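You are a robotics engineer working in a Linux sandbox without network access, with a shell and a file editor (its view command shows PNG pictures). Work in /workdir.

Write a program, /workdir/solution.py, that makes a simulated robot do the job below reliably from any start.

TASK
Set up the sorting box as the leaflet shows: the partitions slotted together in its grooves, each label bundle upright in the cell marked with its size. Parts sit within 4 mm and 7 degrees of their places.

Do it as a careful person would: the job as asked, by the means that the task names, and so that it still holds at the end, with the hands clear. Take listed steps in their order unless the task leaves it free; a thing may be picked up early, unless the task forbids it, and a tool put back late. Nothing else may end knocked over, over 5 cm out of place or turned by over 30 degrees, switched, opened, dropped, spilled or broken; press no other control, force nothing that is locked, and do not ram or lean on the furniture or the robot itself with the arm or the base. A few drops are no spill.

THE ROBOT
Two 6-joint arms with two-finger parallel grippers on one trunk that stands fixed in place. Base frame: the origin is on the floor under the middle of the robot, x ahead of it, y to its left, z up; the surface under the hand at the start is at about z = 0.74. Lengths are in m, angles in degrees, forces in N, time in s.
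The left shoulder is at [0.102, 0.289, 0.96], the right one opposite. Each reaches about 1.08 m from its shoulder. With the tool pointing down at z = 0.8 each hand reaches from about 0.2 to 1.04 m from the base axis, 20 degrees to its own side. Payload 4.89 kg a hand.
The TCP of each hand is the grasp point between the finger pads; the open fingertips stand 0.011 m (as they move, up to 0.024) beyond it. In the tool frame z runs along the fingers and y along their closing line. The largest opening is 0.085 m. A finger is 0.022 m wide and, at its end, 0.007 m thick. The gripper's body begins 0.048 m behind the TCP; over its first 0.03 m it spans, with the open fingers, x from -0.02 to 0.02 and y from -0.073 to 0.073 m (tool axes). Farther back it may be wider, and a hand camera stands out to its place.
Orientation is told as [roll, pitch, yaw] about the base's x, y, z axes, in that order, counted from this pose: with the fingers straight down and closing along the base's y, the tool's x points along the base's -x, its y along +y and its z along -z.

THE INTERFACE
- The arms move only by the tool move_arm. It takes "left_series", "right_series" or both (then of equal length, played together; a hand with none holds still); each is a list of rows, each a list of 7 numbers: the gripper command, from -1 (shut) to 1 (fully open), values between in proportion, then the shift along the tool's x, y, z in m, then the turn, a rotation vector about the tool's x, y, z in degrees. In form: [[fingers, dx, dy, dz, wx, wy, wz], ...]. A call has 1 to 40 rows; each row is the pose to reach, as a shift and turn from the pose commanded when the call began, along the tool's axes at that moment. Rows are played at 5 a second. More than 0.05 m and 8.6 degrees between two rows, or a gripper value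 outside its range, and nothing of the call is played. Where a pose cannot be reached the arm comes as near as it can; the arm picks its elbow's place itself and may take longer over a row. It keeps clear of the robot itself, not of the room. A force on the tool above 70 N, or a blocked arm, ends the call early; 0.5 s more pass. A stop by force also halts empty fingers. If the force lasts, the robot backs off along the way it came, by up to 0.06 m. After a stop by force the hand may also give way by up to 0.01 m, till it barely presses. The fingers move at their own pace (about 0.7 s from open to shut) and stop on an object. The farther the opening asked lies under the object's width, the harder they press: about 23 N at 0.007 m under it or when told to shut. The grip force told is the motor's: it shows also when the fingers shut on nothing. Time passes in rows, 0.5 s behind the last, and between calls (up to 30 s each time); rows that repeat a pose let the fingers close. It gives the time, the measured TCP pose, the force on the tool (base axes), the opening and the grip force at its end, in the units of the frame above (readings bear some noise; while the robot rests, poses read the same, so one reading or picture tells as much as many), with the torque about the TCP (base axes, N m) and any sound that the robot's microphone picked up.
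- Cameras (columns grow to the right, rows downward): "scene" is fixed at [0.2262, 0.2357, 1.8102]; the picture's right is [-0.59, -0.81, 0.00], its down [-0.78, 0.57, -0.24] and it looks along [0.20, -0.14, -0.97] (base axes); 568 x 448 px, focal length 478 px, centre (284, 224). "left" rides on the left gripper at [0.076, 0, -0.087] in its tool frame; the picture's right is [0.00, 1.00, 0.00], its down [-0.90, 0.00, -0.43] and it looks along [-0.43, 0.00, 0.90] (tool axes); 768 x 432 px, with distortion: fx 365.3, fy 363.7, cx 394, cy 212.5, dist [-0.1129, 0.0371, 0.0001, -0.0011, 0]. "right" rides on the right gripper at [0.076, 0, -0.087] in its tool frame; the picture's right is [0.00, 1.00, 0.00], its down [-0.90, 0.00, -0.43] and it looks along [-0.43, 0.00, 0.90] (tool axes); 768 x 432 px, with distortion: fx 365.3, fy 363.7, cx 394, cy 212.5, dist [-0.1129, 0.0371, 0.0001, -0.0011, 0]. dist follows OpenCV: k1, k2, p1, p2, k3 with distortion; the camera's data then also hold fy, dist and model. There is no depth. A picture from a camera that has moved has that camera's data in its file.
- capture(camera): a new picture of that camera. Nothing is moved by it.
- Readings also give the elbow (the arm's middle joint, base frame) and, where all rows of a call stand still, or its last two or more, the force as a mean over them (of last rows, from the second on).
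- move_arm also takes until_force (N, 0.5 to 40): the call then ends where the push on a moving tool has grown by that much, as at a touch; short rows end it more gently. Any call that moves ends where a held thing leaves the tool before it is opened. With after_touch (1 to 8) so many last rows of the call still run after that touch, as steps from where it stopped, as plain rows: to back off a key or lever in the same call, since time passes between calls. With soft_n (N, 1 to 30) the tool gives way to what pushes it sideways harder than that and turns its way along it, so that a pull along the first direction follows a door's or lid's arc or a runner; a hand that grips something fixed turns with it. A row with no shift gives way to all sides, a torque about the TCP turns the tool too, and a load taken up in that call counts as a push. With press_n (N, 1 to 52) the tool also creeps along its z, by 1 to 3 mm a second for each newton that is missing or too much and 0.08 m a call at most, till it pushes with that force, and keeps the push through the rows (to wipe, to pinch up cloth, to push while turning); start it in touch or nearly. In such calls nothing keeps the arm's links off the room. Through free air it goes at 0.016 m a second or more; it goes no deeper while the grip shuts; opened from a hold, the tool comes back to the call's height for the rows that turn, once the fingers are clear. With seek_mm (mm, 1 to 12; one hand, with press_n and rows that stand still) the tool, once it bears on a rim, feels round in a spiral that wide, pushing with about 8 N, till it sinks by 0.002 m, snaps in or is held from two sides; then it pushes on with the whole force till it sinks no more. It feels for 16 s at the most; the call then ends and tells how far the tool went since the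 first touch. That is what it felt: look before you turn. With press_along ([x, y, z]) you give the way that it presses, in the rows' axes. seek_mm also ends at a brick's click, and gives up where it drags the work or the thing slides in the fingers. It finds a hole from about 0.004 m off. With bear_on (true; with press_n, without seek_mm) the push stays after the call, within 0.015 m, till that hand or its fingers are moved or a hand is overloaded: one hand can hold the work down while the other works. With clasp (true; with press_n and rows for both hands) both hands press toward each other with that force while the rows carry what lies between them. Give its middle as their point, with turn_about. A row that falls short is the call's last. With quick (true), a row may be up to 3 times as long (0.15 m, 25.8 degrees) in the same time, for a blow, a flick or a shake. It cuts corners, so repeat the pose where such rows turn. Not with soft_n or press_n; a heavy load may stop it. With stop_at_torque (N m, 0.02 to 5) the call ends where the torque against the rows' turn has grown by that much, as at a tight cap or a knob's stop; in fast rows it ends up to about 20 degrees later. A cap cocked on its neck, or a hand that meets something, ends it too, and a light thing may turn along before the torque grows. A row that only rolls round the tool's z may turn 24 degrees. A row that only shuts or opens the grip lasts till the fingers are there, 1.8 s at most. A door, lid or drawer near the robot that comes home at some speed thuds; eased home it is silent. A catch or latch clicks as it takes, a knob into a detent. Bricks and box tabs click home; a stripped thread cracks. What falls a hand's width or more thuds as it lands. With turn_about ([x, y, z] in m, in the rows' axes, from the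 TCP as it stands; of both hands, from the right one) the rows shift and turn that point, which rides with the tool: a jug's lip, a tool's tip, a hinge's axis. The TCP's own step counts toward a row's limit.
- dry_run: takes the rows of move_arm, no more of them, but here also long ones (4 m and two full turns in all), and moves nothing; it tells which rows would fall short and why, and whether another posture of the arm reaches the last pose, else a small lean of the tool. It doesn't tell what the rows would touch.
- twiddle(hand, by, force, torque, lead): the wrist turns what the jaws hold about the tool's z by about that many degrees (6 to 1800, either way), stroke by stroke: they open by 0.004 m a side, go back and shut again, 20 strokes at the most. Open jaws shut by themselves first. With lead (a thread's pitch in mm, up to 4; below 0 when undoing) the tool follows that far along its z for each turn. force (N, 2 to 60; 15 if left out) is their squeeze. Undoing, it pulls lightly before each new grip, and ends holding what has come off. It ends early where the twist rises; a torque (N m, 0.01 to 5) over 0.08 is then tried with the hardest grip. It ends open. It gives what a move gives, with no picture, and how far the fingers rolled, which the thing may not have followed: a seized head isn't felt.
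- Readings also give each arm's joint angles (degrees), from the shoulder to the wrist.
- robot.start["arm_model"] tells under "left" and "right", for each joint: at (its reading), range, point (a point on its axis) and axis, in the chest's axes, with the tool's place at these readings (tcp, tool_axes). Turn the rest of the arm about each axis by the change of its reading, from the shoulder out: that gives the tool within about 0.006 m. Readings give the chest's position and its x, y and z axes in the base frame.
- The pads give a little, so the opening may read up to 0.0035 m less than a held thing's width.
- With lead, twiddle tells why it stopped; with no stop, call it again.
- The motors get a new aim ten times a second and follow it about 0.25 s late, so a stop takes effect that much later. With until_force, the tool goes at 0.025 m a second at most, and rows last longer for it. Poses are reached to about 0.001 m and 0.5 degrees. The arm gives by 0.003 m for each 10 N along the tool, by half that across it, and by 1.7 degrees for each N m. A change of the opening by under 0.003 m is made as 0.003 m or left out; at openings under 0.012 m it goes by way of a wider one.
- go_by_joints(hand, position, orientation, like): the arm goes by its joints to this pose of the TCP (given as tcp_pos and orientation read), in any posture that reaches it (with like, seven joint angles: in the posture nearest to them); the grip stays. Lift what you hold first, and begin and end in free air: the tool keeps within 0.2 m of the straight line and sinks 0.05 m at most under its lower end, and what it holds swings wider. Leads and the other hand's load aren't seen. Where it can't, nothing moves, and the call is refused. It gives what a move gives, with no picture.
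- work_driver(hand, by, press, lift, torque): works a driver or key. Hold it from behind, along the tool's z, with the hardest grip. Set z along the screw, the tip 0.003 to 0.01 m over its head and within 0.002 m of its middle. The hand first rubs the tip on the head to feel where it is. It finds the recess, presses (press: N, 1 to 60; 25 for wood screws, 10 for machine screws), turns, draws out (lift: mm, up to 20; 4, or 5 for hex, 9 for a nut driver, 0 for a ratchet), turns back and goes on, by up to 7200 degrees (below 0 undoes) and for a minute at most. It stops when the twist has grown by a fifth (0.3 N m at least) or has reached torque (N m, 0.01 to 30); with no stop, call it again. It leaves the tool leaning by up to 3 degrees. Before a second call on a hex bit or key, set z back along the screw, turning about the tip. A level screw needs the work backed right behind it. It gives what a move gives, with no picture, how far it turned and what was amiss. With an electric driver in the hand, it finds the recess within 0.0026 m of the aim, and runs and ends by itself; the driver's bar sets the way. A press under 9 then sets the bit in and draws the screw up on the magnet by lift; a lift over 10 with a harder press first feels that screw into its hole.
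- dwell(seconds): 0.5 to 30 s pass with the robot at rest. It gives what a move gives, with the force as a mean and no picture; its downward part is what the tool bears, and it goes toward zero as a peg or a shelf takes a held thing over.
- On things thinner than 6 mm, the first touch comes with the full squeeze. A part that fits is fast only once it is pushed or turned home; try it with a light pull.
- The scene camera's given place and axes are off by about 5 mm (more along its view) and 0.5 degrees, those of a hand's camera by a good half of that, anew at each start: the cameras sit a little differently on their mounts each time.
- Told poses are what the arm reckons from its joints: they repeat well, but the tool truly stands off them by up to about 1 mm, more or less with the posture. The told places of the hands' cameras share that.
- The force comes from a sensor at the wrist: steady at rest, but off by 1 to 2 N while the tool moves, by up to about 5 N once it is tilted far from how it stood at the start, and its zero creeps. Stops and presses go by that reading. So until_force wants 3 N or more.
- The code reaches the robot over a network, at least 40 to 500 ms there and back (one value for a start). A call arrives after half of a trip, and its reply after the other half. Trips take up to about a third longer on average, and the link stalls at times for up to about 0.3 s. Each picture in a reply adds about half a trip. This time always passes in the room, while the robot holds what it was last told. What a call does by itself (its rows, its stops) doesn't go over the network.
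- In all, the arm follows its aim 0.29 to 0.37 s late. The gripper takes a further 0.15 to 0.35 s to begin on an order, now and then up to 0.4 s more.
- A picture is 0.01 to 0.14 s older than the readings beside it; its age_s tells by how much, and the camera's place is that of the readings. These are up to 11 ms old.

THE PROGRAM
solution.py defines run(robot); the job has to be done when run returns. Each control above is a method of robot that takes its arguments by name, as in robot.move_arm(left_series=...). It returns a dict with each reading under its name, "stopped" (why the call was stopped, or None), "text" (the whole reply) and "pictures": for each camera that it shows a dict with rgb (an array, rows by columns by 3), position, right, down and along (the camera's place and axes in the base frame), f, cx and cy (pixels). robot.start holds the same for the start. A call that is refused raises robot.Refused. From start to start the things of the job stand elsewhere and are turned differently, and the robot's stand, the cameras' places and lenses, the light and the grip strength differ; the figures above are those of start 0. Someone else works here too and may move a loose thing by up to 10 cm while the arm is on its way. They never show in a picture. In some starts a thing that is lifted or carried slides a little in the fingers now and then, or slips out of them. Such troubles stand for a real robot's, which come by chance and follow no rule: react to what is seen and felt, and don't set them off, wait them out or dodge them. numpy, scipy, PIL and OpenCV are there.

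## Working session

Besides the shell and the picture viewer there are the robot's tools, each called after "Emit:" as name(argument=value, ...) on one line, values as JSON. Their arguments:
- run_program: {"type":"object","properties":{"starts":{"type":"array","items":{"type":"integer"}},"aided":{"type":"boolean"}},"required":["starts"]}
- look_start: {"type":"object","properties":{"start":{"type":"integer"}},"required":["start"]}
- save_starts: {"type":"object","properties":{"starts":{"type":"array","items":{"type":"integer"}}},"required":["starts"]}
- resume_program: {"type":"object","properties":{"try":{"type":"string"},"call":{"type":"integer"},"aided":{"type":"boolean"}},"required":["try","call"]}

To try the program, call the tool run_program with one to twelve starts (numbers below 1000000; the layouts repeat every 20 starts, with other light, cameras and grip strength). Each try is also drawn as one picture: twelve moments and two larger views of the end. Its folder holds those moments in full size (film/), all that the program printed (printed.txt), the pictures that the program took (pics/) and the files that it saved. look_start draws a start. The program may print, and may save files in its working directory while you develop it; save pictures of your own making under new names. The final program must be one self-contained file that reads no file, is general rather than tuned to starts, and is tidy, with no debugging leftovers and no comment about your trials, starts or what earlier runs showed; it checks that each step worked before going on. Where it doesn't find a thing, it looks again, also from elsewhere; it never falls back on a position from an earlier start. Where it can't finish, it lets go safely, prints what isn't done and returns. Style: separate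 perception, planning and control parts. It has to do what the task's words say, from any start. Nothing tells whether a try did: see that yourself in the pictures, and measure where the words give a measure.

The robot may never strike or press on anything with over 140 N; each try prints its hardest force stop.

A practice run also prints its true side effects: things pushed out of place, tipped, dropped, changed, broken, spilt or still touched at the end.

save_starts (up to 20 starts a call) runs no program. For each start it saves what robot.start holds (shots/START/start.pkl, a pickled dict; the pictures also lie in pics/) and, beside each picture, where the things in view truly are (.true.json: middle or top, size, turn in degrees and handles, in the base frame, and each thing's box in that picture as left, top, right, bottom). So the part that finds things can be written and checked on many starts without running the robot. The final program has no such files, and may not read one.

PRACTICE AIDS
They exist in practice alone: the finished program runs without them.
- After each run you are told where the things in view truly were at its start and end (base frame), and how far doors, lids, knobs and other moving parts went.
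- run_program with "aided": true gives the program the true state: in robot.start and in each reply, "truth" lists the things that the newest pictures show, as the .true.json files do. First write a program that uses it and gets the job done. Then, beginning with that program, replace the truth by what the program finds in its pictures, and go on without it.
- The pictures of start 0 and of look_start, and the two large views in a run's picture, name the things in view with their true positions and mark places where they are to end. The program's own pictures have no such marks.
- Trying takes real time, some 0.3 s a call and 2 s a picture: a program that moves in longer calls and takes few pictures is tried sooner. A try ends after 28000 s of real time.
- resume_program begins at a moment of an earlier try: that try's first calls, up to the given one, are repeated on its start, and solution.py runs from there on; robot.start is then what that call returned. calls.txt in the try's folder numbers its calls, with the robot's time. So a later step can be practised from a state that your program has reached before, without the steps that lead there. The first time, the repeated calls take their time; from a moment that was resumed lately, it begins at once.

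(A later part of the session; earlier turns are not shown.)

View /workdir/tmp/a.png

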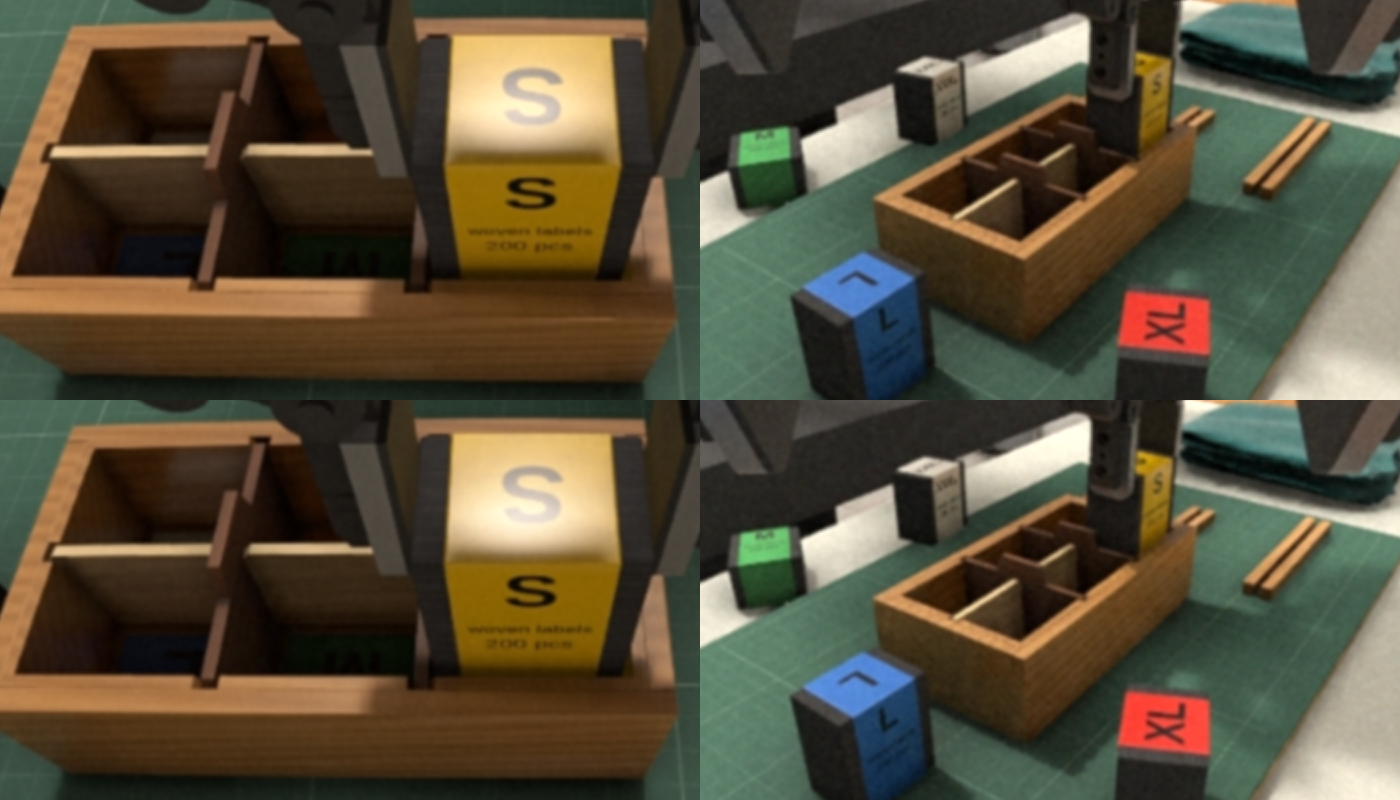

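```bash
cd /workdir && ls && wc -l src/*.py && cat src/60_job.py
```

```text
dev
pics
runs
shots
solution.py
src
start0
tmp
  160 src/10_geometry.py
  238 src/20_models.py
  222 src/30_view.py
  221 src/35_search.py
  197 src/38_scene.py
  353 src/40_plan.py
  159 src/50_control.py
  157 src/55_lookout.py
  266 src/60_job.py
 1973 total
# ======================================================================================
# The job
# ======================================================================================

class Job:
    """The left arm puts the parts in while the right one watches; that one also helps to fetch them."""

    def __init__(self, robot):
        self.scene = Scene()
        self.arms = self.arm, self.helper = Arm(robot, "left"), Arm(robot, "right")
        self.lookout = Lookout(robot, self.scene, self.arm, self.helper)
        self.failed = collections.defaultdict(list)    # the holds that came to nothing, by part
        self.cleared = set()    # parts, each with a bundle that was moved out of its way
        self.entries = 0    # tries to put the held part in
        self.troubled = False

    def make_way_for(self, arm):
        self.lookout.park(self.helper if arm is self.arm else self.arm)

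    def planner(self, arm):
        self.make_way_for(arm)
        reaches = functools.partial(arm.reaches, height=self.lookout.travel_height(arm))
        return Planner(self.scene, arm.side, reaches, self.failed)

    def rise(self, arm):
        arm.rise(self.lookout.travel_height(arm))

    # ---- handling

    def pick(self, arm, part, grasp):
        """Takes a part and lifts it."""
        tool = backed(part.pose @ inverse(grasp.hold), APPROACH)
        arm.grip = grasp.opening
        above = raised(tool, max(0, self.scene.level + TALLEST - lowest_point(tool, grasp.opening)))
        arrived = arm.travel(above, self.lookout.travel_height(arm))
        if arrived and above[2, 3] > tool[2, 3]:
            arrived = arm.feel(tool)
        if not (arrived and arm.close_on(part.pose, grasp)):
            self.failed[part.name].append(grasp.hold)
            raise Mishap(f"the fingers have missed the {part.name}")
        arm.hold(part, squared(grasp))
        straight = unjammed(self.scene, part)
        if straight is not None:    # wedged, it would lift the box along
            arm.feel(straight @ inverse(arm.grasp.hold))
        self.rise(arm)

    def set_down(self, arm, rest, anyway=False):
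        """Puts the held part down in a pose on the mat, or anyway on whatever it meets there."""
        part, tool = arm.part, rest @ inverse(arm.grasp.hold)
        self.lookout.send(arm, raised(tool, self.lookout.travel_height(arm) - tool[2, 3]))
        if arm.feel(raised(tool, 0.012), step=5 * MM, force=4) or gap(arm.pose, tool)[0] < 0.015:
            arm.feel(raised(tool, -8 * MM), step=2 * MM, force=4)
        elif not anyway:
            raise Mishap(f"something is in the way of the {part.name}")
        part.pose = rest
        arm.let_go(arm.grasp.opening)
        self.rise(arm)

    def put_aside(self, arm):
        """Puts the held part down wherever there is room."""
        rest = next(self.planner(arm).rests(arm.part, arm.grasp, attitudes_for(arm.part)), None)
        if rest is None:
            raise Mishap(f"there is no room to put the {arm.part.name} down")
        self.set_down(arm, rest, anyway=True)

    def offer(self):
        """Holds out the right hand's partition. Gives the grasp with which the left hand can take it."""
        helper = self.helper
        for _ in range(3):
            place, grasp = handover(helper.part, helper.grasp)
            if grasp is None:
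                break
            self.make_way_for(helper)
            self.lookout.send(helper, place @ inverse(helper.grasp.hold))
            self.lookout.measure_offer(grasp)
            room = clearance(helper.load.pose @ inverse(grasp.hold), grasp.opening, [helper.solid])
            if gap(place, helper.load.pose)[1] < 12 and room > 2 * MM:
                return grasp
        raise Mishap(f"there is no room for both hands on the {helper.part.name}")

    def hand_over(self):
        """Passes a partition from the right hand to the left one."""
        arm, helper, part = self.arm, self.helper, self.helper.part
        grasp = self.offer()
        arm.grip, place = grasp.opening, helper.load.pose
        if not (arm.move(backed(place @ inverse(grasp.hold), APPROACH)) and arm.close_on(place, grasp)):
            raise Mishap(f"the left hand has missed the {part.name}")
        opening = helper.grasp.width + 10 * MM
        helper.hold(None)
        arm.hold(part, grasp)
        helper.let_go(opening, 0.12)

    def tool_for(self, place):
        """The left hand's pose that puts its part at a place in the box's axes."""
        return self.scene.box.pose @ place @ inverse(self.arm.grasp.hold)

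    def enter(self, seat):
        """Lowers the left hand's part into its seat, looking after each stage. Tells if it went in."""
        arm, scene, part = self.arm, self.scene, self.arm.part
        for number, stage in enumerate(entry_stages(part)):
            arrived = arm.feel(*(self.tool_for(seat @ step) for step in stage), step=2 * MM)
            self.lookout.measure_load()
            actual = inverse(scene.box.pose @ seat) @ arm.load.pose
            if not arrived or is_caught(part, actual, stage[-1]):
                return False
            if number and not part.is_bundle:
                seat = seat @ pose(X * actual[0, 3])    # lengthwise, the groove now knows best
        opening = arm.grasp.width + 10 * MM
        height = release_height(scene, part, self.tool_for(seat), opening)
        arm.feel(self.tool_for(raised(seat, height or -1 * MM)), force=8)
        if arm.pose[2, 3] > self.tool_for(seat)[2, 3] + height + 2.5 * MM:
            return False
        part.pose = scene.box.pose @ seat
        arm.let_go(opening)
        return True

    def insert(self):
        """Carries the left hand's part to the box, puts it in and takes the hand away."""
        arm, part = self.arm, self.arm.part
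        seat = choose_seat(self.scene, part, arm.grasp.hold)
        hover = seat @ entry_stages(part)[0][0]
        self.make_way_for(arm)
        self.lookout.send(arm, raised(self.tool_for(hover), 0.012))
        self.lookout.bring_helper()
        for _ in range(6):
            if self.enter(seat):
                self.rise(arm)
                return
            arm.rise(self.tool_for(hover)[2, 3])
        raise Mishap(f"the {part.name} does not go in")

    # ---- steps

    def find_move(self, part, choose):
        """The move that is chosen for a part by the first arm that has one."""
        return next(filter(None, (choose(self.planner(arm), part) for arm in self.arms)), None)

    def make_move(self, part, move):
        arm = self.arm if move.side == "left" else self.helper
        self.make_way_for(arm)
        self.pick(arm, part, move.grasp)
        if move.rest is not None:
            self.set_down(arm, move.rest)
        elif arm is self.helper:
            self.hand_over()

    def clear_round(self, part):
        """Moves a bundle away that stands close to a part. Tells if there was one to move."""
        for other in obstacles(self.scene, part):
            if (part, other) not in self.cleared and self.lookout.look_at(other):
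                move = self.find_move(other, Planner.move_aside)
                if move:
                    self.make_move(other, move)
                    self.cleared.add((part, other))
                    return True
        return False

    def fetch(self, part):
        """Does the next thing that it takes to get a part into the left hand, fit for the box."""
        if part.pose is None or not self.lookout.look_at(part):
            self.lookout.search_for(part)
        if not self.scene.is_seated(part):
            move = self.find_move(part, Planner.move) or self.find_move(part, Planner.move_aside)
            if move and move.grasp.cost < AWKWARD or not self.clear_round(part):
                if not move:
                    self.scene.swap_for_twin(part)
                    raise Mishap(f"there is no room to take the {part.name}")
                self.make_move(part, move)

    def check(self, part):
        """Finds out where a part is that was let go of or has fallen."""
        if not self.lookout.look_round(part):
            self.lookout.search_for(part)

    def recover(self):
        """Gets the hands clear after a mishap, and finds what has fallen or moved."""
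        for arm in self.arms:
            arm.catch_up()
        fallen = [arm.part for arm in self.arms if arm.has_lost_part]
        for arm in self.arms:
            if arm.has_lost_part:
                self.scene.note_fall(arm.part, arm.load.pose)
                arm.hold(None)
            self.rise(arm)
        if self.helper.part:
            self.put_aside(self.helper)
        for part in fallen:
            self.check(part)
        if not fallen:
            self.lookout.survey()

    def advance(self, part):
        """Takes the next step that brings a part to its seat. Tells if it is there."""
        arm = self.arm
        from_above = arm.part is part and arm.grasp.hold[2, 2] < -0.85
        if from_above and self.entries < 2:
            self.entries += 1
            self.insert()
            if not self.scene.track(self.lookout.view_box(), part):
                self.check(part)
        elif arm.part:
            self.put_aside(arm)
        elif not self.scene.is_seated(part):
            self.entries = 0
            self.fetch(part)
        return self.scene.is_seated(part)

    def persist(self, step, tries):
        """Repeats a step until it tells that its work is done, and gets over mishaps on the way."""
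        for _ in range(tries):
            try:
                if self.troubled:
                    self.recover()
                    self.troubled = False
                if step():
                    return True
            except Mishap as mishap:
                print(f"Trying again: {mishap}.")
                self.troubled = True
        return False

    def install(self, part):
        """Works on a part until it is in its seat. The job can go on without a bundle."""
        try:
            if not self.persist(functools.partial(self.advance, part), 16):
                raise GiveUp(f"the {part.name} could not be put in")
        except GiveUp as reason:
            if not part.is_bundle:
                raise
            print(f"Going on for now: {reason}.")

    def do(self):
        if not self.persist(self.lookout.get_ready, 3):
            raise GiveUp("the box is not seen well enough")
        for _ in range(3):
            for part in self.scene.parts:
                self.install(part)
            if self.persist(self.lookout.inspect, 1):
                return
        raise GiveUp("not all parts are in their seats")

    def finish(self):
        """Puts down what the hands still hold and takes them away from the work."""
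        for arm in self.arms:
            with contextlib.suppress(Mishap):
                if arm.part:
                    self.rise(arm)
                    self.put_aside(arm)
            with contextlib.suppress(Mishap):
                if arm.part:
                    arm.feel(raised(arm.aim, self.scene.level - arm.aim[2, 3]))
            with contextlib.suppress(Mishap):
                if arm.part:
                    arm.let_go(arm.grasp.opening)
                self.lookout.park(arm)


def run(robot):
    job = Job(robot)
    try:
        job.do()
    except (GiveUp, robot.Refused) as reason:
        print(f"Giving up: {reason}.")
    job.finish()
    missing = [part.name for part in job.scene.parts if not job.scene.is_seated(part)]
    print("Not in place: " + ", ".join(missing) if missing else "All parts are in their places.")
```

```bash
cd /workdir && cat src/40_plan.py
```

```text
# ======================================================================================
# Planning
# ======================================================================================

WRIST_LIMIT = 165
PARKING = {"left": pose((0.25, 0.8, 1.2), tool_rotation(60)),
           "right": pose((0.25, -0.8, 1.2), tool_rotation(-60))}
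TRAVEL_HEIGHT = 0.14    # of the TCP over the mat: what it holds then clears the filled box
TALLEST = 0.06    # of the things on the mat
MAT_REACH = 0.13    # from the box to the mat's far edge, behind which the leaflet stands
APPROACH = 35 * MM
AWKWARD = 6    # cost of a grasp from which on it pays to make room first
# The 24 ways to stand squarely: upright ones first, then those with the top to the left or the robot.
ATTITUDES = sorted(Rotation.create_group("O").as_matrix().round(), key=lambda r: -r[:, 2] @ (-1, 2, 9))

# hold is the part's pose in the tool's axes, and width what lies between the pads. The fingers come
# with this opening, and feel by sink beyond their place for what the part lies on.
Grasp = collections.namedtuple("Grasp", "hold width cost sink opening")
# A part is put down in the pose rest; without one it is taken for the box.
Move = collections.namedtuple("Move", "side grasp rest")


def arm_heading(tool, side):
    """The direction in which the arm stretches; its wrist stands off to one side of that."""
    sign = 1 if side == "left" else -1
    reach = backed(tool, 0.242)[:2, 3] - (0.06, sign * 0.42)
    return heading(reach) + sign * np.degrees(np.arcsin(min(1, 0.134 / np.linalg.norm(reach))))


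def wrist_angle(tool, side="left"):
    """How far the arm's last joint is turned in this pose."""
    return heading(np.cross(turn(Z, arm_heading(tool, side)) @ Y, tool[:3, 2]) @ tool[:3, :3])


def is_comfortable(tool, side="left"):
    """Whether the wrist has room and the hand leans, if much, to the robot or sideways."""
    lean = angle_between(tool[:3, 2], -Z)
    return abs(wrist_angle(tool, side)) < WRIST_LIMIT and (lean < 30 or lean < 56 and tool[0, 2] > -0.3)


def attitudes_for(part):
    """How a part may be let go on the mat: a partition not on its end or head, but so that it tips over."""
    fit = [r for r in ATTITUDES if part.is_bundle or r[2, 2] > 0.5 or abs(r[2, 1]) > 0.5]
    unfit = [r for r in ATTITUDES if not any(r is other for other in fit)]
    return fit + [turn(np.cross(r[:, 1], Z), tilt) @ r for r in unfit for tilt in (35, -35)]


def eye_pose(eye, yaw, pitch):
    """The tool pose that puts the hand's camera at the eye."""
    rotation = tool_rotation(yaw, pitch)
    return pose(eye - rotation @ CAMERA_IN_TOOL, rotation)


def survey_poses(centre):
    """Tool poses that show the box and all round it: wide views, then close ones, then a wide one."""
    views = [((0, -0.13, 0.38), 0, 25), ((-0.15, -0.05, 0.33), 0, 0), ((0, 0.13, 0.38), 0, 25),
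             ((0, 0.2, 0.33), -90, 0), ((0, 0.076, 0.23), -90, 0), ((-0.076, 0, 0.23), 0, 0),
             ((0, -0.076, 0.23), 90, 0), ((0, -0.2, 0.33), 90, 0)]
    return [eye_pose(centre + offset, yaw, pitch) for offset, yaw, pitch in views]


def clearance(tool, opening, solids):
    """The least distance of the hand from some solids, as far as it is small."""
    blocks = gripper_blocks(opening)
    tips, room = apply(tool, np.vstack([corners(b) for b in blocks])), 0.03
    for frame, theirs in solids:
        nearest = distance_to(frame, theirs, tips).min()
        if nearest < 0.04:
            room = min(room, nearest, distance_to(tool, blocks, apply(frame, skin(theirs, 5 * MM))).min())
    return room


def lowest_point(tool, opening):
    return min(apply(tool, corners(b))[:, 2].min() for b in gripper_blocks(opening))


def grasps_at(tip, approach, closing, width, cost=0, sink=0):
    """The grasps, with either finger on either side, whose fingertips reach this point."""
    rotations = [np.column_stack([np.cross(line, approach), line, approach]) for line in (closing, -closing)]
    return [Grasp(inverse(pose(tip - approach * fingertip(width), rotation)), width, cost, sink, None)
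            for rotation in rotations]


def partition_grasps(part):
    """From the top by the faces, as for the box: a cross partition by its tab."""
    if part.shape is CROSS:
        return grasps_at(Z * (PLATE_HEIGHT + 1 * MM), -Z, Y, PLATE)
    return [grasp for x in (0, -12, 12, -36, 36, -48, 48)
            for grasp in grasps_at(X * x * MM + Z * (PLATE_HEIGHT - 14 * MM), -Z, Y, PLATE, abs(x) / 10)]


def pinches(points, axis, closing, approach):
    """Grasps of a plate across one of its axes, all along it and at several depths.

    The fingers may close a little askew to that axis. Shallow grasps feel for what lies beneath.
    """
    across, grasps = np.cross(closing, approach), []
    along = points @ across
    for offset in np.linspace(along.min() + 4 * MM, along.max() - 4 * MM, int(np.ptp(along) / (7 * MM)) + 1):
        between = points[np.abs(along - offset) < 10 * MM]
        levels = between @ axis
        sides = [between[np.abs(levels - level) < 0.5 * MM] for level in (levels.min(), levels.max())]
        firsts = np.array([side[(side @ approach).argmin()] for side in sides])
        if np.ptp(levels) < np.ptp(points @ axis) * 0.75:
            continue
        for depth, cost in ((12, 0), (7, 1), (4, 2.5), (1.8, 3.5))[:2 if axis[1] else 4]:
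            reach = (firsts @ approach).max() + depth * MM
            held = [side[side @ approach < reach] for side in sides]
            middle = np.mean([side.mean(0) for side in held], axis=0)
            cost += np.linalg.norm(middle - points.mean(0)) / 0.04 + abs(middle @ across - offset) / 0.01
            tip = across * offset + approach * reach + closing * (middle @ closing)
            grasps += grasps_at(tip, approach, closing, np.ptp(levels), cost, 4 * MM * (depth < 5))
    return grasps


def fallen_partition_grasps(part):
    """Grasps from about above for a partition that lies anyhow: by its faces, its edges or its ends."""
    down, grasps = -part.pose[2, :3], []
    for axis in (Y, Z, X) if part.shape is CROSS else (Y, Z):
        slope = 90 - angle_between(axis, down)
        for askew in (0, np.clip(slope, -20, 20))[:1 + (abs(slope) > 4)]:
            closing = turn(unit(np.cross(down, axis)), askew) @ axis
            steepest = unit(down - closing * (down @ closing))
            for lean in (0, 18, -18, 36, -36):
                approach = turn(closing, lean) @ steepest
                slant = angle_between(approach, down)
                if slant < 55:
                    grasps += [grasp._replace(cost=grasp.cost + abs(askew) / 10 + slant / 25)
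                               for grasp in pinches(part.shape.skin, axis, closing, approach)]
    return grasps


def squared(grasp):
    """The grasp once the fingers have shut: they turn a plate square to themselves by its faces."""
    if grasp.width > 2 * PLATE:
        return grasp
    normal = grasp.hold[:3, 1] * np.sign(grasp.hold[1, 1])
    pivot = pose(Z * (fingertip(PLATE) - 6 * MM))
    swing = pose(rotation=turn(unit(np.cross(normal, Y)), angle_between(normal, Y)))
    return grasp._replace(hold=pivot @ swing @ inverse(pivot) @ grasp.hold)


def bundle_grasps(bundle, lean):
    """From the side that is up, or leaning from there by an angle about the fingers' line."""
    down = -bundle.pose[2, :3]
    vertical = np.abs(down).argmax()
    straight = np.eye(3)[vertical] * np.sign(down[vertical])
    depths = ((13 if vertical == 2 and not lean else 16, 0), (8, 6))
    grasps = []
    for axis, way, slide, (depth, cost) in itertools.product(
            {0, 1, 2} - {vertical}, {lean, -lean}, (0, -7, 7, -14, 14), depths):
        closing = np.eye(3)[axis]
        approach, across = turn(closing, way) @ straight, np.cross(closing, straight)
        if abs(slide) * MM < np.abs(across) @ BUNDLE_HALF - 6 * MM:
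            surface = (BUNDLE_HALF / (np.abs(approach) + 1e-9)).min()
            tip = approach * (depth * MM - surface) + across * slide * MM
            cost += 2 * (axis != 1) + abs(slide) / 4
            grasps += grasps_at(tip, approach, closing, 2 * BUNDLE_HALF[axis], cost)
    return grasps


class Planner:
    """Chooses how one hand moves parts. reaches tells whether its arm can take a tool pose."""

    def __init__(self, scene, side, reaches, failed):
        self.scene, self.side, self.reaches, self.failed = scene, side, reaches, failed

    def room_at(self):
        return self.scene.bare_mat()

    def fit(self, part, grasp):
        """The grasp with the opening that suits the room round the part and its full cost, if any."""
        scene, tool = self.scene, part.pose @ inverse(grasp.hold)
        floor = min(scene.level, apply(part.pose, part.shape.corners)[:, 2].min())
        solids, fits = [other.solid for other in scene.others(part)], []
        if (not is_comfortable(tool, self.side) or lowest_point(tool, grasp.width) < floor - grasp.sink / 8
                or clearance(tool, grasp.width, solids) < 0.3 * MM):
            return None
        overhang = max(0, apply(tool, CAMERA_IN_TOOL)[0] - scene.box.middle[0] - MAT_REACH)
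        cost = grasp.cost + 30 * overhang + (wrist_angle(tool, self.side) / 110) ** 4
        cost += 8 * sum(np.less(gap(grasp.hold, hold), (6 * MM, 10)).all() for hold in self.failed[part.name])
        for margin, narrow in ((10, 0), (7, 1), (5, 2.5), (3, 5)):
            opening = min(grasp.width + 2 * margin * MM, FULL_OPENING)
            way = [backed(tool, back) for back in (0, APPROACH / 2, APPROACH)]
            room = min(clearance(place, opening, solids) for place in way)
            fingers = apply(tool, skin(gripper_blocks(opening + 4 * MM)[:2], 12 * MM))
            risk = max(0, 5 - room / MM) + 0.3 * scene.unknown(fingers).sum()
            if room > 0.8 * MM and min(clearance(place, opening, [part.solid]) for place in way) > 1.5 * MM:
                fits.append(grasp._replace(opening=opening, cost=cost + narrow + risk))
            if risk < 1:
                break
        return min(fits, key=lambda fit: fit.cost, default=None)

    def grasps(self, part, candidates):
        """Those of the grasps that the hand has room for and can reach, the best first."""
        fits = filter(None, (self.fit(part, grasp) for grasp in sorted(candidates, key=lambda g: g.cost)))
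        fits = sorted(itertools.islice(fits, 80), key=lambda fit: fit.cost)
        return (grasp for grasp in fits[:16] if self.reaches(part.pose @ inverse(grasp.hold)))

    def rests(self, part, grasp, attitudes):
        """Poses on the bare mat in which the hand can let go of the part, the roomiest first."""
        scene, solids = self.scene, [other.solid for other in self.scene.others(part)]
        places = grid(scene.work_area, 0.02).reshape(-1, 2)
        places = places[self.room_at(places) > 0.025]
        attitudes = [r for r in attitudes if angle_between(r @ grasp.hold[2, :3], -Z) < 55]
        poses = settled_poses(part.shape, attitudes, places, lambda _: scene.level)
        outlines = part.shape.skin[::7] @ poses[:, :3, :3].transpose(0, 2, 1) + poses[:, None, :3, 3]
        room = np.min([self.room_at(outlines) + 0.01, *(distance_to(*s, outlines) for s in solids)], (0, 2))
        rank = np.repeat(np.arange(len(attitudes)), len(places))
        remoteness = np.linalg.norm(poses[:, :2, 3] - (0.45, 0.29), axis=1)
        for k in np.argsort(2 * MM * rank + 0.02 * remoteness - np.minimum(room, 0.05))[:120]:
            tool = poses[k] @ inverse(grasp.hold)
            if (room[k] > 0.015 and is_comfortable(tool, self.side)
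                    and lowest_point(tool, grasp.width) > scene.level - grasp.sink
                    and clearance(tool, grasp.opening, solids) > 5 * MM and self.reaches(tool)):
                yield poses[k]

    def turning_grasps(self, bundle):
        """Grasps that lean so that a quarter turn brings the bundle's top further up."""
        if self.room_at(bundle.middle) < 0.025:
            return []
        upside_down = bundle.pose[2, 2] < -0.5
        leaning = [grasp for grasp in bundle_grasps(bundle, 45) if upside_down or grasp.hold[2, 2] < -0.5]
        return self.grasps(bundle, leaning)

    def is_easy_to_turn(self, bundle):
        return any(grasp.cost < 0.75 * AWKWARD for grasp in itertools.islice(self.turning_grasps(bundle), 1))

    def shift(self, part, grasps, attitudes):
        """A move to a free place; a bundle is to be upright there, or fit to be turned further."""
        for grasp in itertools.islice(grasps, 4):
            for rest in itertools.islice(self.rests(part, squared(grasp), attitudes), 30):
                if not part.is_bundle or rest[2, 2] > 0.5 or self.is_easy_to_turn(part.at(rest)):
                    return Move(self.side, grasp, rest)
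        return None

    def move_aside(self, part):
        """A move to a free place; the hand leans if it cannot get at a bundle otherwise."""
        choices = ([bundle_grasps(part, lean) for lean in (0, 25)] if part.is_bundle
                   else [fallen_partition_grasps(part)])
        moves = (self.shift(part, self.grasps(part, choice), attitudes_for(part)) for choice in choices)
        return next(filter(None, moves), None)

    def move_partition(self, part):
        """The left hand takes it for the box; the right one takes it to hand it over."""
        if self.side == "left":
            grasps = self.grasps(part, partition_grasps(part))
        else:
            free = [grasp for grasp in fallen_partition_grasps(part) if leaves_top_free(part, grasp)]
            grasps = (grasp for grasp in self.grasps(part, free) if handover(part, squared(grasp))[1])
        return next((Move(self.side, grasp, None) for grasp in grasps), None)

    def move(self, part):
        """The next move that brings a part nearer to its seat, if this hand can make one."""
        if not part.is_bundle:
            return self.move_partition(part)
        if self.side == "right":
            return self.move_aside(part)
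        if part.pose[2, 2] > 0.7:
            grasp = next(self.grasps(part, bundle_grasps(part, 0)), None)
            return Move(self.side, grasp, None) if grasp else self.move_aside(part)
        higher = [r for r in ATTITUDES if r[2, 2] > part.pose[2, 2] + 0.5]
        return self.shift(part, self.turning_grasps(part), higher) or self.move_aside(part)


def leaves_top_free(part, grasp):
    """Whether the hand comes about square to the side from which the other one takes a partition."""
    tool = inverse(grasp.hold)
    top = apply(inverse(partition_grasps(part)[0].hold), Z * fingertip(PLATE))
    on_top = distance_to(tool, gripper_blocks(grasp.width), top) < 12 * MM
    return -0.6 < tool[2, 2] < 0.35 and not (on_top and part.shape is CROSS)


def obstacles(scene, part):
    """The loose bundles that may stand in the way of taking a part, the nearest first."""
    def distance(other):
        return distance_to(*part.solid, apply(other.pose, other.shape.skin)).min()

    loose = [other for other in scene.others(part) if other.is_bundle and not scene.is_seated(other)]
    return sorted((other for other in loose if distance(other) < 0.05), key=distance)


def handover(part, grasp):
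    """Where the right hand holds out a partition, and the left hand's grasp, if there is room for one.

    Each hand comes from its own side, and both lean alike.
    """
    across, down = unit(grasp.hold[2, :3] + Z), unit(grasp.hold[2, :3] - Z)
    options = []
    for taking in partition_grasps(part):
        rotation = np.array([np.cross(down, across), across, -down])
        place = pose((0.45, 0, 1.0) - rotation @ part.shape.middle, rotation)
        left, right = place @ inverse(taking.hold), place @ inverse(grasp.hold)
        taking = taking._replace(opening=PLATE + 20 * MM)
        room = clearance(left, taking.opening, [(right, gripper_blocks(grasp.width + 10 * MM))])
        if room > 3 * MM and is_comfortable(left) and is_comfortable(right, "right"):
            cost = taking.cost + max(0, 14 - room / MM) + abs(wrist_angle(left)) / 150
            options.append((cost, place, taking))
    return min(options, key=lambda option: option[0])[1:] if options else (None, None)


def choose_seat(scene, part, hold):
    """The part's seat or its half turn: a bundle is to read like its mark, if the wrist allows."""
    def wrist(seat):
        return abs(wrist_angle(scene.box.pose @ seat @ inverse(hold)))

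    if part.is_bundle and wrist(part.seat) < WRIST_LIMIT:
        return part.seat
    return min(part.seat, half_turned(part.seat), key=wrist)


def entry_stages(part):
    """The way from hovering to a little below the rim, as runs of poses in the seat's axes.

    A partition is hardly shorter than its grooves allow. So one end dips in first and is pushed
    against the back of its groove, and then the other end is lowered.
    """
    rim = RIM - FLOOR
    if part.is_bundle:
        return [[pose(Z * height) for height in stage] for stage in ([54 * MM], [52 * MM, rim - 6 * MM])]
    half = part.shape.corners[:, 0].max()

    def placed(along, height, slant):
        corner = (half + along * MM, 0, rim + height * MM)
        return pose(corner, turn(Y, np.degrees(slant * MM / half / 2))) @ pose(-X * half)

    return [[placed(-0.5, 10, 8)], [placed(-0.5, 8, 8), placed(-0.5, -4.5, 8), placed(0.8, -4.5, 8)],
            [placed(-0.2, -4.5, 8), placed(0, -7, 0)]]


def is_caught(part, actual, planned):
    """Whether a lower corner of a part has stayed higher than planned, or has gone astray."""
    feet = part.shape.corners[part.shape.corners[:, 2] < 1 * MM]
    errors = apply(actual, feet) - apply(planned, feet)
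    return errors[:, 2].max() > 3.3 * MM or np.abs(errors[:, :2]).max() > 3 * MM


def unjammed(scene, part):
    """The straight pose of a part that is stuck on the way down to its seat; None for any other part."""
    seat = scene.seat_of(part)
    offset = part.middle - part.at(seat).middle
    inside = np.linalg.norm(offset[:2]) < 4 * MM and offset[2] < RIM - FLOOR - 3 * MM
    return raised(seat, offset[2] + 1 * MM) if inside and gap(seat, part.pose)[1] < 12 else None


def release_height(scene, part, tool, opening):
    """How far over the tool pose for its seat a part is let go, so that the fingers touch nothing."""
    solids = [other.solid for other in scene.others(part)]
    return next((height for height in np.arange(0, 0.02, 0.5 * MM)
                 if clearance(raised(tool, height), opening, solids) > 0.9 * MM), 0.02)
```

```bash
cd /workdir && cat src/38_scene.py src/55_lookout.py
```

```text
class Scene:
    """What is known of the things, kept up to date from pictures."""

    def __init__(self):
        self.box = Thing("box", BOX)
        self.parts = parts_in_order()
        self.holders = []
        self.overview = []    # the pictures of the last survey

    @property
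    def level(self):
        """Height of the mat on which the box stands."""
        return TABLE_HEIGHT + BOARD_THICKNESS if self.box.pose is None else self.box.pose[2, 3]

    @property
    def work_area(self):
        return square(self.box.middle, (0.28, 0.35))

    def others(self, thing):
        """All things at known places but this one."""
        return [other for other in [self.box, *self.holders, *self.parts]
                if other.pose is not None and not other.held and other.name != thing.name]

    def seat_of(self, part):
        """Of the part's two equal poses in its seat, the one nearer to its pose."""
        seat = self.box.pose @ part.seat
        return min(seat, half_turned(seat), key=lambda p: gap(p, part.pose)[1])

    def is_seated(self, part):
        if part.pose is None or part.seat is None or part.held:
            return False
        error = to_twist(inverse(self.seat_of(part)) @ part.pose)
        error[0] *= part.is_bundle or 0.3    # the grooves hold a partition truer than it can be seen
        return np.linalg.norm(error[:3]) < 3.2 * MM and np.degrees(np.linalg.norm(error[3:])) < 6

    def is_built_in(self, part):
        """Whether it is a seated partition that later parts hold fast and largely hide."""
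        return (not part.is_bundle and self.is_seated(part)
                and any(map(self.is_seated, self.parts[self.parts.index(part) + 1:])))

    # ---- the box

    def move_box(self, place):
        for part in filter(self.is_seated, self.parts):
            part.pose = place @ inverse(self.box.pose) @ part.pose
        self.box.pose = place

    def track_box(self, views, loads=()):
        """Finds the box again close to where it was. Tells if it is there."""
        play, others = spread((3, 3, 1e-3), (1e-3, 1e-3, 2)), [*self.others(self.box), *loads]
        found, quality = follow(views, self.box, others, play)
        if quality > LIKELY:
            refine(views, {found: play}, others, (2, 2), ARM_SLACK)
            self.move_box(found.pose)
        return quality > LIKELY

    def seek_box(self, views, area):
        """Looks for the box all over an area; it is taken to stay on its level. Tells if it was found."""
        found, quality = search(views, self.box, [], area, self.level)
        if quality > POSSIBLE:
            self.move_box(pose((*found.pose[:2, 3], self.level), turn(Z, heading(found.pose[:, 0]))))
        return quality > POSSIBLE and self.track_box(views) or quality > FAIR

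    def calibrate(self, views):
        """Finds how a camera sits on its mount from pictures of the box. Tells if that worked.

        Pictures from many sides also tell where the box is; a single one takes that as known.
        """
        camera, others = views[0].camera, self.others(self.box)
        for view in views:
            align(view, self.box, others)
        for prior in [spread(10, (0.05, 0.05, 3))] * 3 if len(views) > 1 else [FIRM]:
            refine(views, {self.box: prior}, others, (4, 4, 3, 2, 2), ARM_SLACK, MOUNT_SLACK)
            for view in views:
                view.pose = view.told @ camera.fix
        worked = all(edge_support([view], self.box, others)[0] > 0.7 for view in views)
        if not worked:
            camera.fix = np.eye(4)
        return worked

    # ---- the parts

    def accept(self, views, part, found, quality, least):
        """Takes a fit as the part's pose if it is good enough, and tells so."""
        if quality > least:
            part.pose = right_way_round(views, found, self.others(part))
        return quality > least

    def track(self, views, part, least=LIKELY):
        """Finds a part again close to where it was. Tells if it is there."""
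        if part.pose is None:
            return False
        if self.is_built_in(part):
            found, quality = follow(views, part, self.others(part), spread((0.2, 1, 3), 3))
            part.pose = found.pose if quality > SURE else part.pose
            return True
        racked = any(gap(holder.pose, part.pose)[0] < 5 * MM for holder in self.holders)
        play = spread((3, 1, 0.3), (2, 0.1, 1)) if racked else spread(3, 4)
        return self.accept(views, part, *follow(views, part, self.others(part), play), least)

    def track_held(self, views, load, closing):
        """Finds a held part, which can only slide between the pads; closing is in the part's axes."""
        play = spread(4 - 3.85 * np.abs(closing), 0.1 + 5 * np.abs(closing))
        found, quality = follow(views, load, self.others(load), play)
        load.pose = found.pose
        return quality > LIKELY

    def track_offered(self, views, load, fingertips):
        """Finds a partition that a hand holds out; it may have swung between the fingertips."""
        others = self.others(load)
        fits = [follow(views, load, others, spread(3, 4))]
        if fits[0][1] < PERFECT:
            fits.append(search_swung(views, load, others, fingertips))
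        return self.accept(views, load, *max(fits, key=lambda fit: fit[1]), FAIR)

    def seek(self, views, part):
        """Looks for a part that rests somewhere round the box; a partition may stand in a holder."""
        others, area = self.others(part), self.work_area
        racked = loose = (None, 0.0)
        if part.shape in RACKED:
            racked = search(views, Thing(part.name, RACKED[part.shape]), others, area, self.level)
        if racked[1] < SURE:
            loose = search(views, part, others, area, self.level - BOARD_THICKNESS / 3)
        if self.accept(views, part, *racked, max(LIKELY, loose[1] - 0.2)):
            self.holders = [holder for holder in self.holders if gap(holder.pose, part.pose)[0] > 0.03]
            self.holders.append(Thing("holder", HOLDERS[part.shape], part.pose))
        else:
            self.accept(views, part, *loose, POSSIBLE)

    def seek_fallen(self, views, part, area):
        """Looks for a part that may lie askew, unless it is where it was thought to be. Tells if found."""
        others = self.others(part)
        found, quality = search_fallen(views, part, others, area, self.level)
        if part.pose is not None:
            near, support = follow(views, part, others, spread(3, 4))
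            if support > quality - 0.05 or quality < FAIR:
                return self.accept(views, part, near, support, LIKELY)
        return self.accept(views, part, found, quality, FAIR)

    def take_stock(self, views):
        """Brings all parts up to date; those not found have no pose afterwards."""
        self.overview = views
        lost = [part for part in self.parts if not part.held and not self.track(views, part)]
        for part in lost:
            part.pose = None
        for part in sorted(lost, key=lambda part: not part.is_bundle):
            self.seek(views, part)

    def swap_for_twin(self, part):
        """Lets a cross partition change roles with the other one, unless that is in its seat."""
        for twin in self.parts:
            if twin.shape is part.shape and not self.is_seated(twin):
                part.pose, twin.pose = twin.pose, part.pose

    def note_fall(self, part, place):
        """Guesses where a part has landed that fell from this pose: back, in its seat or on the mat."""
        below = raised(place, self.level - apply(place, part.shape.corners)[:, 2].min())
        near = [guess for guess in (part.pose, self.seat_of(part.at(place)))
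                if np.linalg.norm(guess[:2, 3] - place[:2, 3]) < 8 * MM and gap(guess, place)[1] < 15]
        part.pose = near[0] if near else below

    # ---- free space

    def seen_against(self, points, colours):
        """Through which points some picture of the survey shows a surface of one of these colours."""
        seen = np.zeros(len(points), bool)
        for view in self.overview:
            pixels = view.project(points)
            free = view.contains(pixels)
            for hand in view.hands:
                free &= np.isinf(first_hit(*hand, view.eye, points, 2 * MM))
            for step in ((-2, -2), (-2, 2), (2, -2), (2, 2)):
                columns, rows = (pixels[free] + step + 0.5).astype(int).T
                free[free] = view.evidence[rows, columns][:, [*map(COLOURS.index, colours)]].max(1) > 0
            seen |= free
        return seen

    def unknown(self, points):
        """Which points are not known to be free, apart from the box."""
        by_box = distance_to(self.box.pose, [np.array([BOX.corners.min(0), BOX.corners.max(0) + Z])], points)
        return (by_box > 8 * MM) & ~self.seen_against(points, ["mat", "table"])

    def bare_mat(self):
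        """A function that tells how far round a place (x, y) the survey showed nothing but mat."""
        step = 5 * MM
        cells = grid(self.work_area, step)
        points = np.dstack([cells, np.full(cells.shape[:2], self.level)]).reshape(-1, 3)
        bare = self.seen_against(points, ["mat"]).reshape(cells.shape[:2]).astype(np.uint8)
        room = cv2.distanceTransform(cv2.medianBlur(bare, 3), cv2.DIST_L2, 3) * step

        def room_at(places):
            index = np.clip((places[..., :2] - cells[0, 0]) / step + 0.5, 0, np.subtract(room.shape, 1))
            return room[tuple(np.moveaxis(index, -1, 0).astype(int))]

        return room_at


# ======================================================================================
# Looking
# ======================================================================================

class GiveUp(Exception):
    """The job cannot be finished."""


class Lookout:
    """Brings the hands' cameras to where they see what the scene needs to know."""

    def __init__(self, robot, scene, arm, helper):
        self.robot, self.scene, self.arm, self.helper = robot, scene, arm, helper

    def travel_height(self, arm):
        """The height of the TCP at which the hand and its load pass over everything."""
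        reach = np.linalg.norm(apply(arm.grasp.hold, arm.part.shape.corners), axis=1).max() if arm.part else 0
        return self.scene.level + max(TRAVEL_HEIGHT, TALLEST + 0.01 + reach)

    def park(self, arm):
        """Takes an arm out of the other one's way."""
        for go in (functools.partial(arm.travel, height=self.travel_height(arm)), arm.unwind):
            if gap(arm.aim, PARKING[arm.side])[0] > 0.03:
                go(PARKING[arm.side])

    def send(self, arm, tool):
        """Has an arm travel over all things to a pose that it has to reach."""
        arm.travel(tool, self.travel_height(arm))
        if gap(arm.pose, tool)[0] > 0.01 or gap(arm.pose, tool)[1] > 3:
            raise Mishap(f"the {arm.side} arm does not get where it should")

    def bring_helper(self):
        """Points the right hand's camera at the box."""
        self.helper.travel(eye_pose(self.scene.box.pose[:3, 3] + (0.19, -0.27, 0.21), 125, -35))

    def view(self, arm, hiding=()):
        picture = self.robot.capture(camera=arm.side)["pictures"][arm.side]
        return View(picture, arm.camera, [self.arm.solid, self.helper.solid, *hiding])

    def view_from(self, tool):
        """A picture of the left hand's camera from this tool pose."""
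        arm = self.arm
        arm.grip = arm.grip if arm.part else FULL_OPENING
        arm.travel(tool, self.travel_height(arm))
        return self.view(arm, [arm.load.solid] if arm.part else [])

    def views_round(self, tool, count):
        """Pictures with the hand rolled to one wrist angle after another; the last is from this pose."""
        rolls = np.copysign(1, wrist_angle(tool)) * np.array([0, 80, 160, -65])
        return [self.view_from(tool @ pose(rotation=turn(Z, roll))) for roll in rolls[count - 1::-1]]

    def pose_over(self, place, yaw):
        """A tool pose over a place, or towards the box from it as far as the arm's reach demands."""
        centre = raised(self.scene.box.pose, TRAVEL_HEIGHT)[:3, 3]
        offset = np.minimum(place - centre, MAT_REACH * X + Y) * (1, 1, 0)
        for share in (1, 0.7, 0.4):
            tools = [pose(centre + share * offset, tool_rotation(yaw + k)) for k in (0, 180)]
            tool = min(tools, key=lambda t: abs(wrist_angle(t)))
            if self.arm.reaches(tool):
                break
        return tool

    # ---- the whole work place

    def find_box(self):
        """Looks for the box from high up. Gives the view that shows it."""
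        self.park(self.helper)
        for x, y in ((0.47, 0), (0.42, 0.2), (0.42, -0.15), (0.55, 0.05)):
            view = self.view_from(eye_pose(np.array([x, y, 1.25]), 0, 25))
            if self.scene.seek_box([view], square((x + 0.025, y), (0.275, 0.35))):
                return view
        raise GiveUp("the box is not to be found")

    def get_ready(self):
        """Calibrates both cameras on the box and finds the things. Tells if that worked."""
        views = [self.find_box()]
        views += [self.view_from(tool) for tool in survey_poses(self.scene.box.pose[:3, 3])]
        if not self.scene.calibrate(views):
            return False
        self.scene.take_stock(views[:5] + views[-1:])
        own = self.view_from(self.pose_over(self.scene.box.middle, -90))
        self.bring_helper()
        return self.scene.track_box([own]) and self.scene.calibrate([self.view(self.helper)])

    def survey(self):
        """Looks over the whole work place and finds all things anew."""
        views = [self.find_box()]
        poses = survey_poses(self.scene.box.pose[:3, 3])
        views += [self.view_from(tool) for tool in poses[:4] + poses[-1:]]
        self.scene.track_box(views)
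        self.scene.take_stock(views)

    def search_for(self, part):
        """Surveys, and then looks closely at one place after another until the part is found."""
        part.pose = None
        self.survey()
        if part.pose is not None and self.look_at(part):
            return
        part.pose = None
        for x, y in itertools.product((0, -0.12, 0.12, -0.24), (0, 0.14, -0.14, -0.26, 0.26)):
            place = self.scene.box.middle + (x, y, 0)
            views = self.views_round(self.pose_over(place, 0), 3)
            if self.scene.seek_fallen(views, part, square(place, 0.08)):
                return
        raise GiveUp(f"the {part.name} is not to be found")

    # ---- single things

    def views_of(self, part, count):
        """Close pictures of the place where a part is thought to be."""
        self.park(self.helper)
        axes = part.pose[:3, :3].T
        yaw = heading(axes[0] if abs(axes[0, 2]) < 0.7 else axes[1])
        return self.views_round(self.pose_over(part.middle, yaw), count)

    def look_round(self, part):
        """Looks for a part all round its place. Tells if it was found."""
        views = self.views_of(part, 4)
        self.scene.track_box(views)
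        return self.scene.seek_fallen(views, part, square(part.middle, 0.1))

    def look_at(self, part):
        """Looks closely at a part, and round its place if it is not there. Tells if it was found."""
        return self.scene.track(self.views_of(part, 2), part, SURE) or self.look_round(part)

    def view_box(self):
        """Pictures of both cameras, with the helper at its post, that show the box where it was."""
        views = [self.view(self.arm), self.view(self.helper)]
        if not self.scene.track_box(views, [self.arm.load] if self.arm.part else []):
            raise Mishap("the box is not where it was")
        return views

    def measure_load(self):
        """Finds with both cameras where the box is and how the left hand holds its part."""
        arm, load = self.arm, self.arm.load
        if not self.scene.track_held(self.view_box(), load, arm.grasp.hold[1, :3]):
            raise Mishap(f"the {load.name} does not sit in the fingers as it did")
        arm.grasp = arm.grasp._replace(hold=inverse(arm.pose) @ load.pose)

    def measure_offer(self, taking):
        """Finds how the right hand holds a partition, from the side of the left hand's grasp."""
        helper, load = self.helper, self.helper.load
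        views = self.views_round(backed(load.pose @ inverse(taking.hold), 0.1), 2)
        if not self.scene.track_offered(views, load, backed(helper.pose, -fingertip(helper.opening))):
            raise Mishap(f"the {load.name} does not sit in the right hand as it should")
        helper.grasp = helper.grasp._replace(hold=inverse(helper.pose) @ load.pose)

    def inspect(self):
        """Looks into the box from all sides. Tells whether every part is in its seat."""
        self.park(self.helper)
        views = self.views_round(self.pose_over(self.scene.box.middle, 0), 4)
        scene = self.scene
        if not (scene.track_box(views) and all([scene.track(views, part) for part in scene.parts])):
            self.survey()
        return all(map(scene.is_seated, scene.parts))
```

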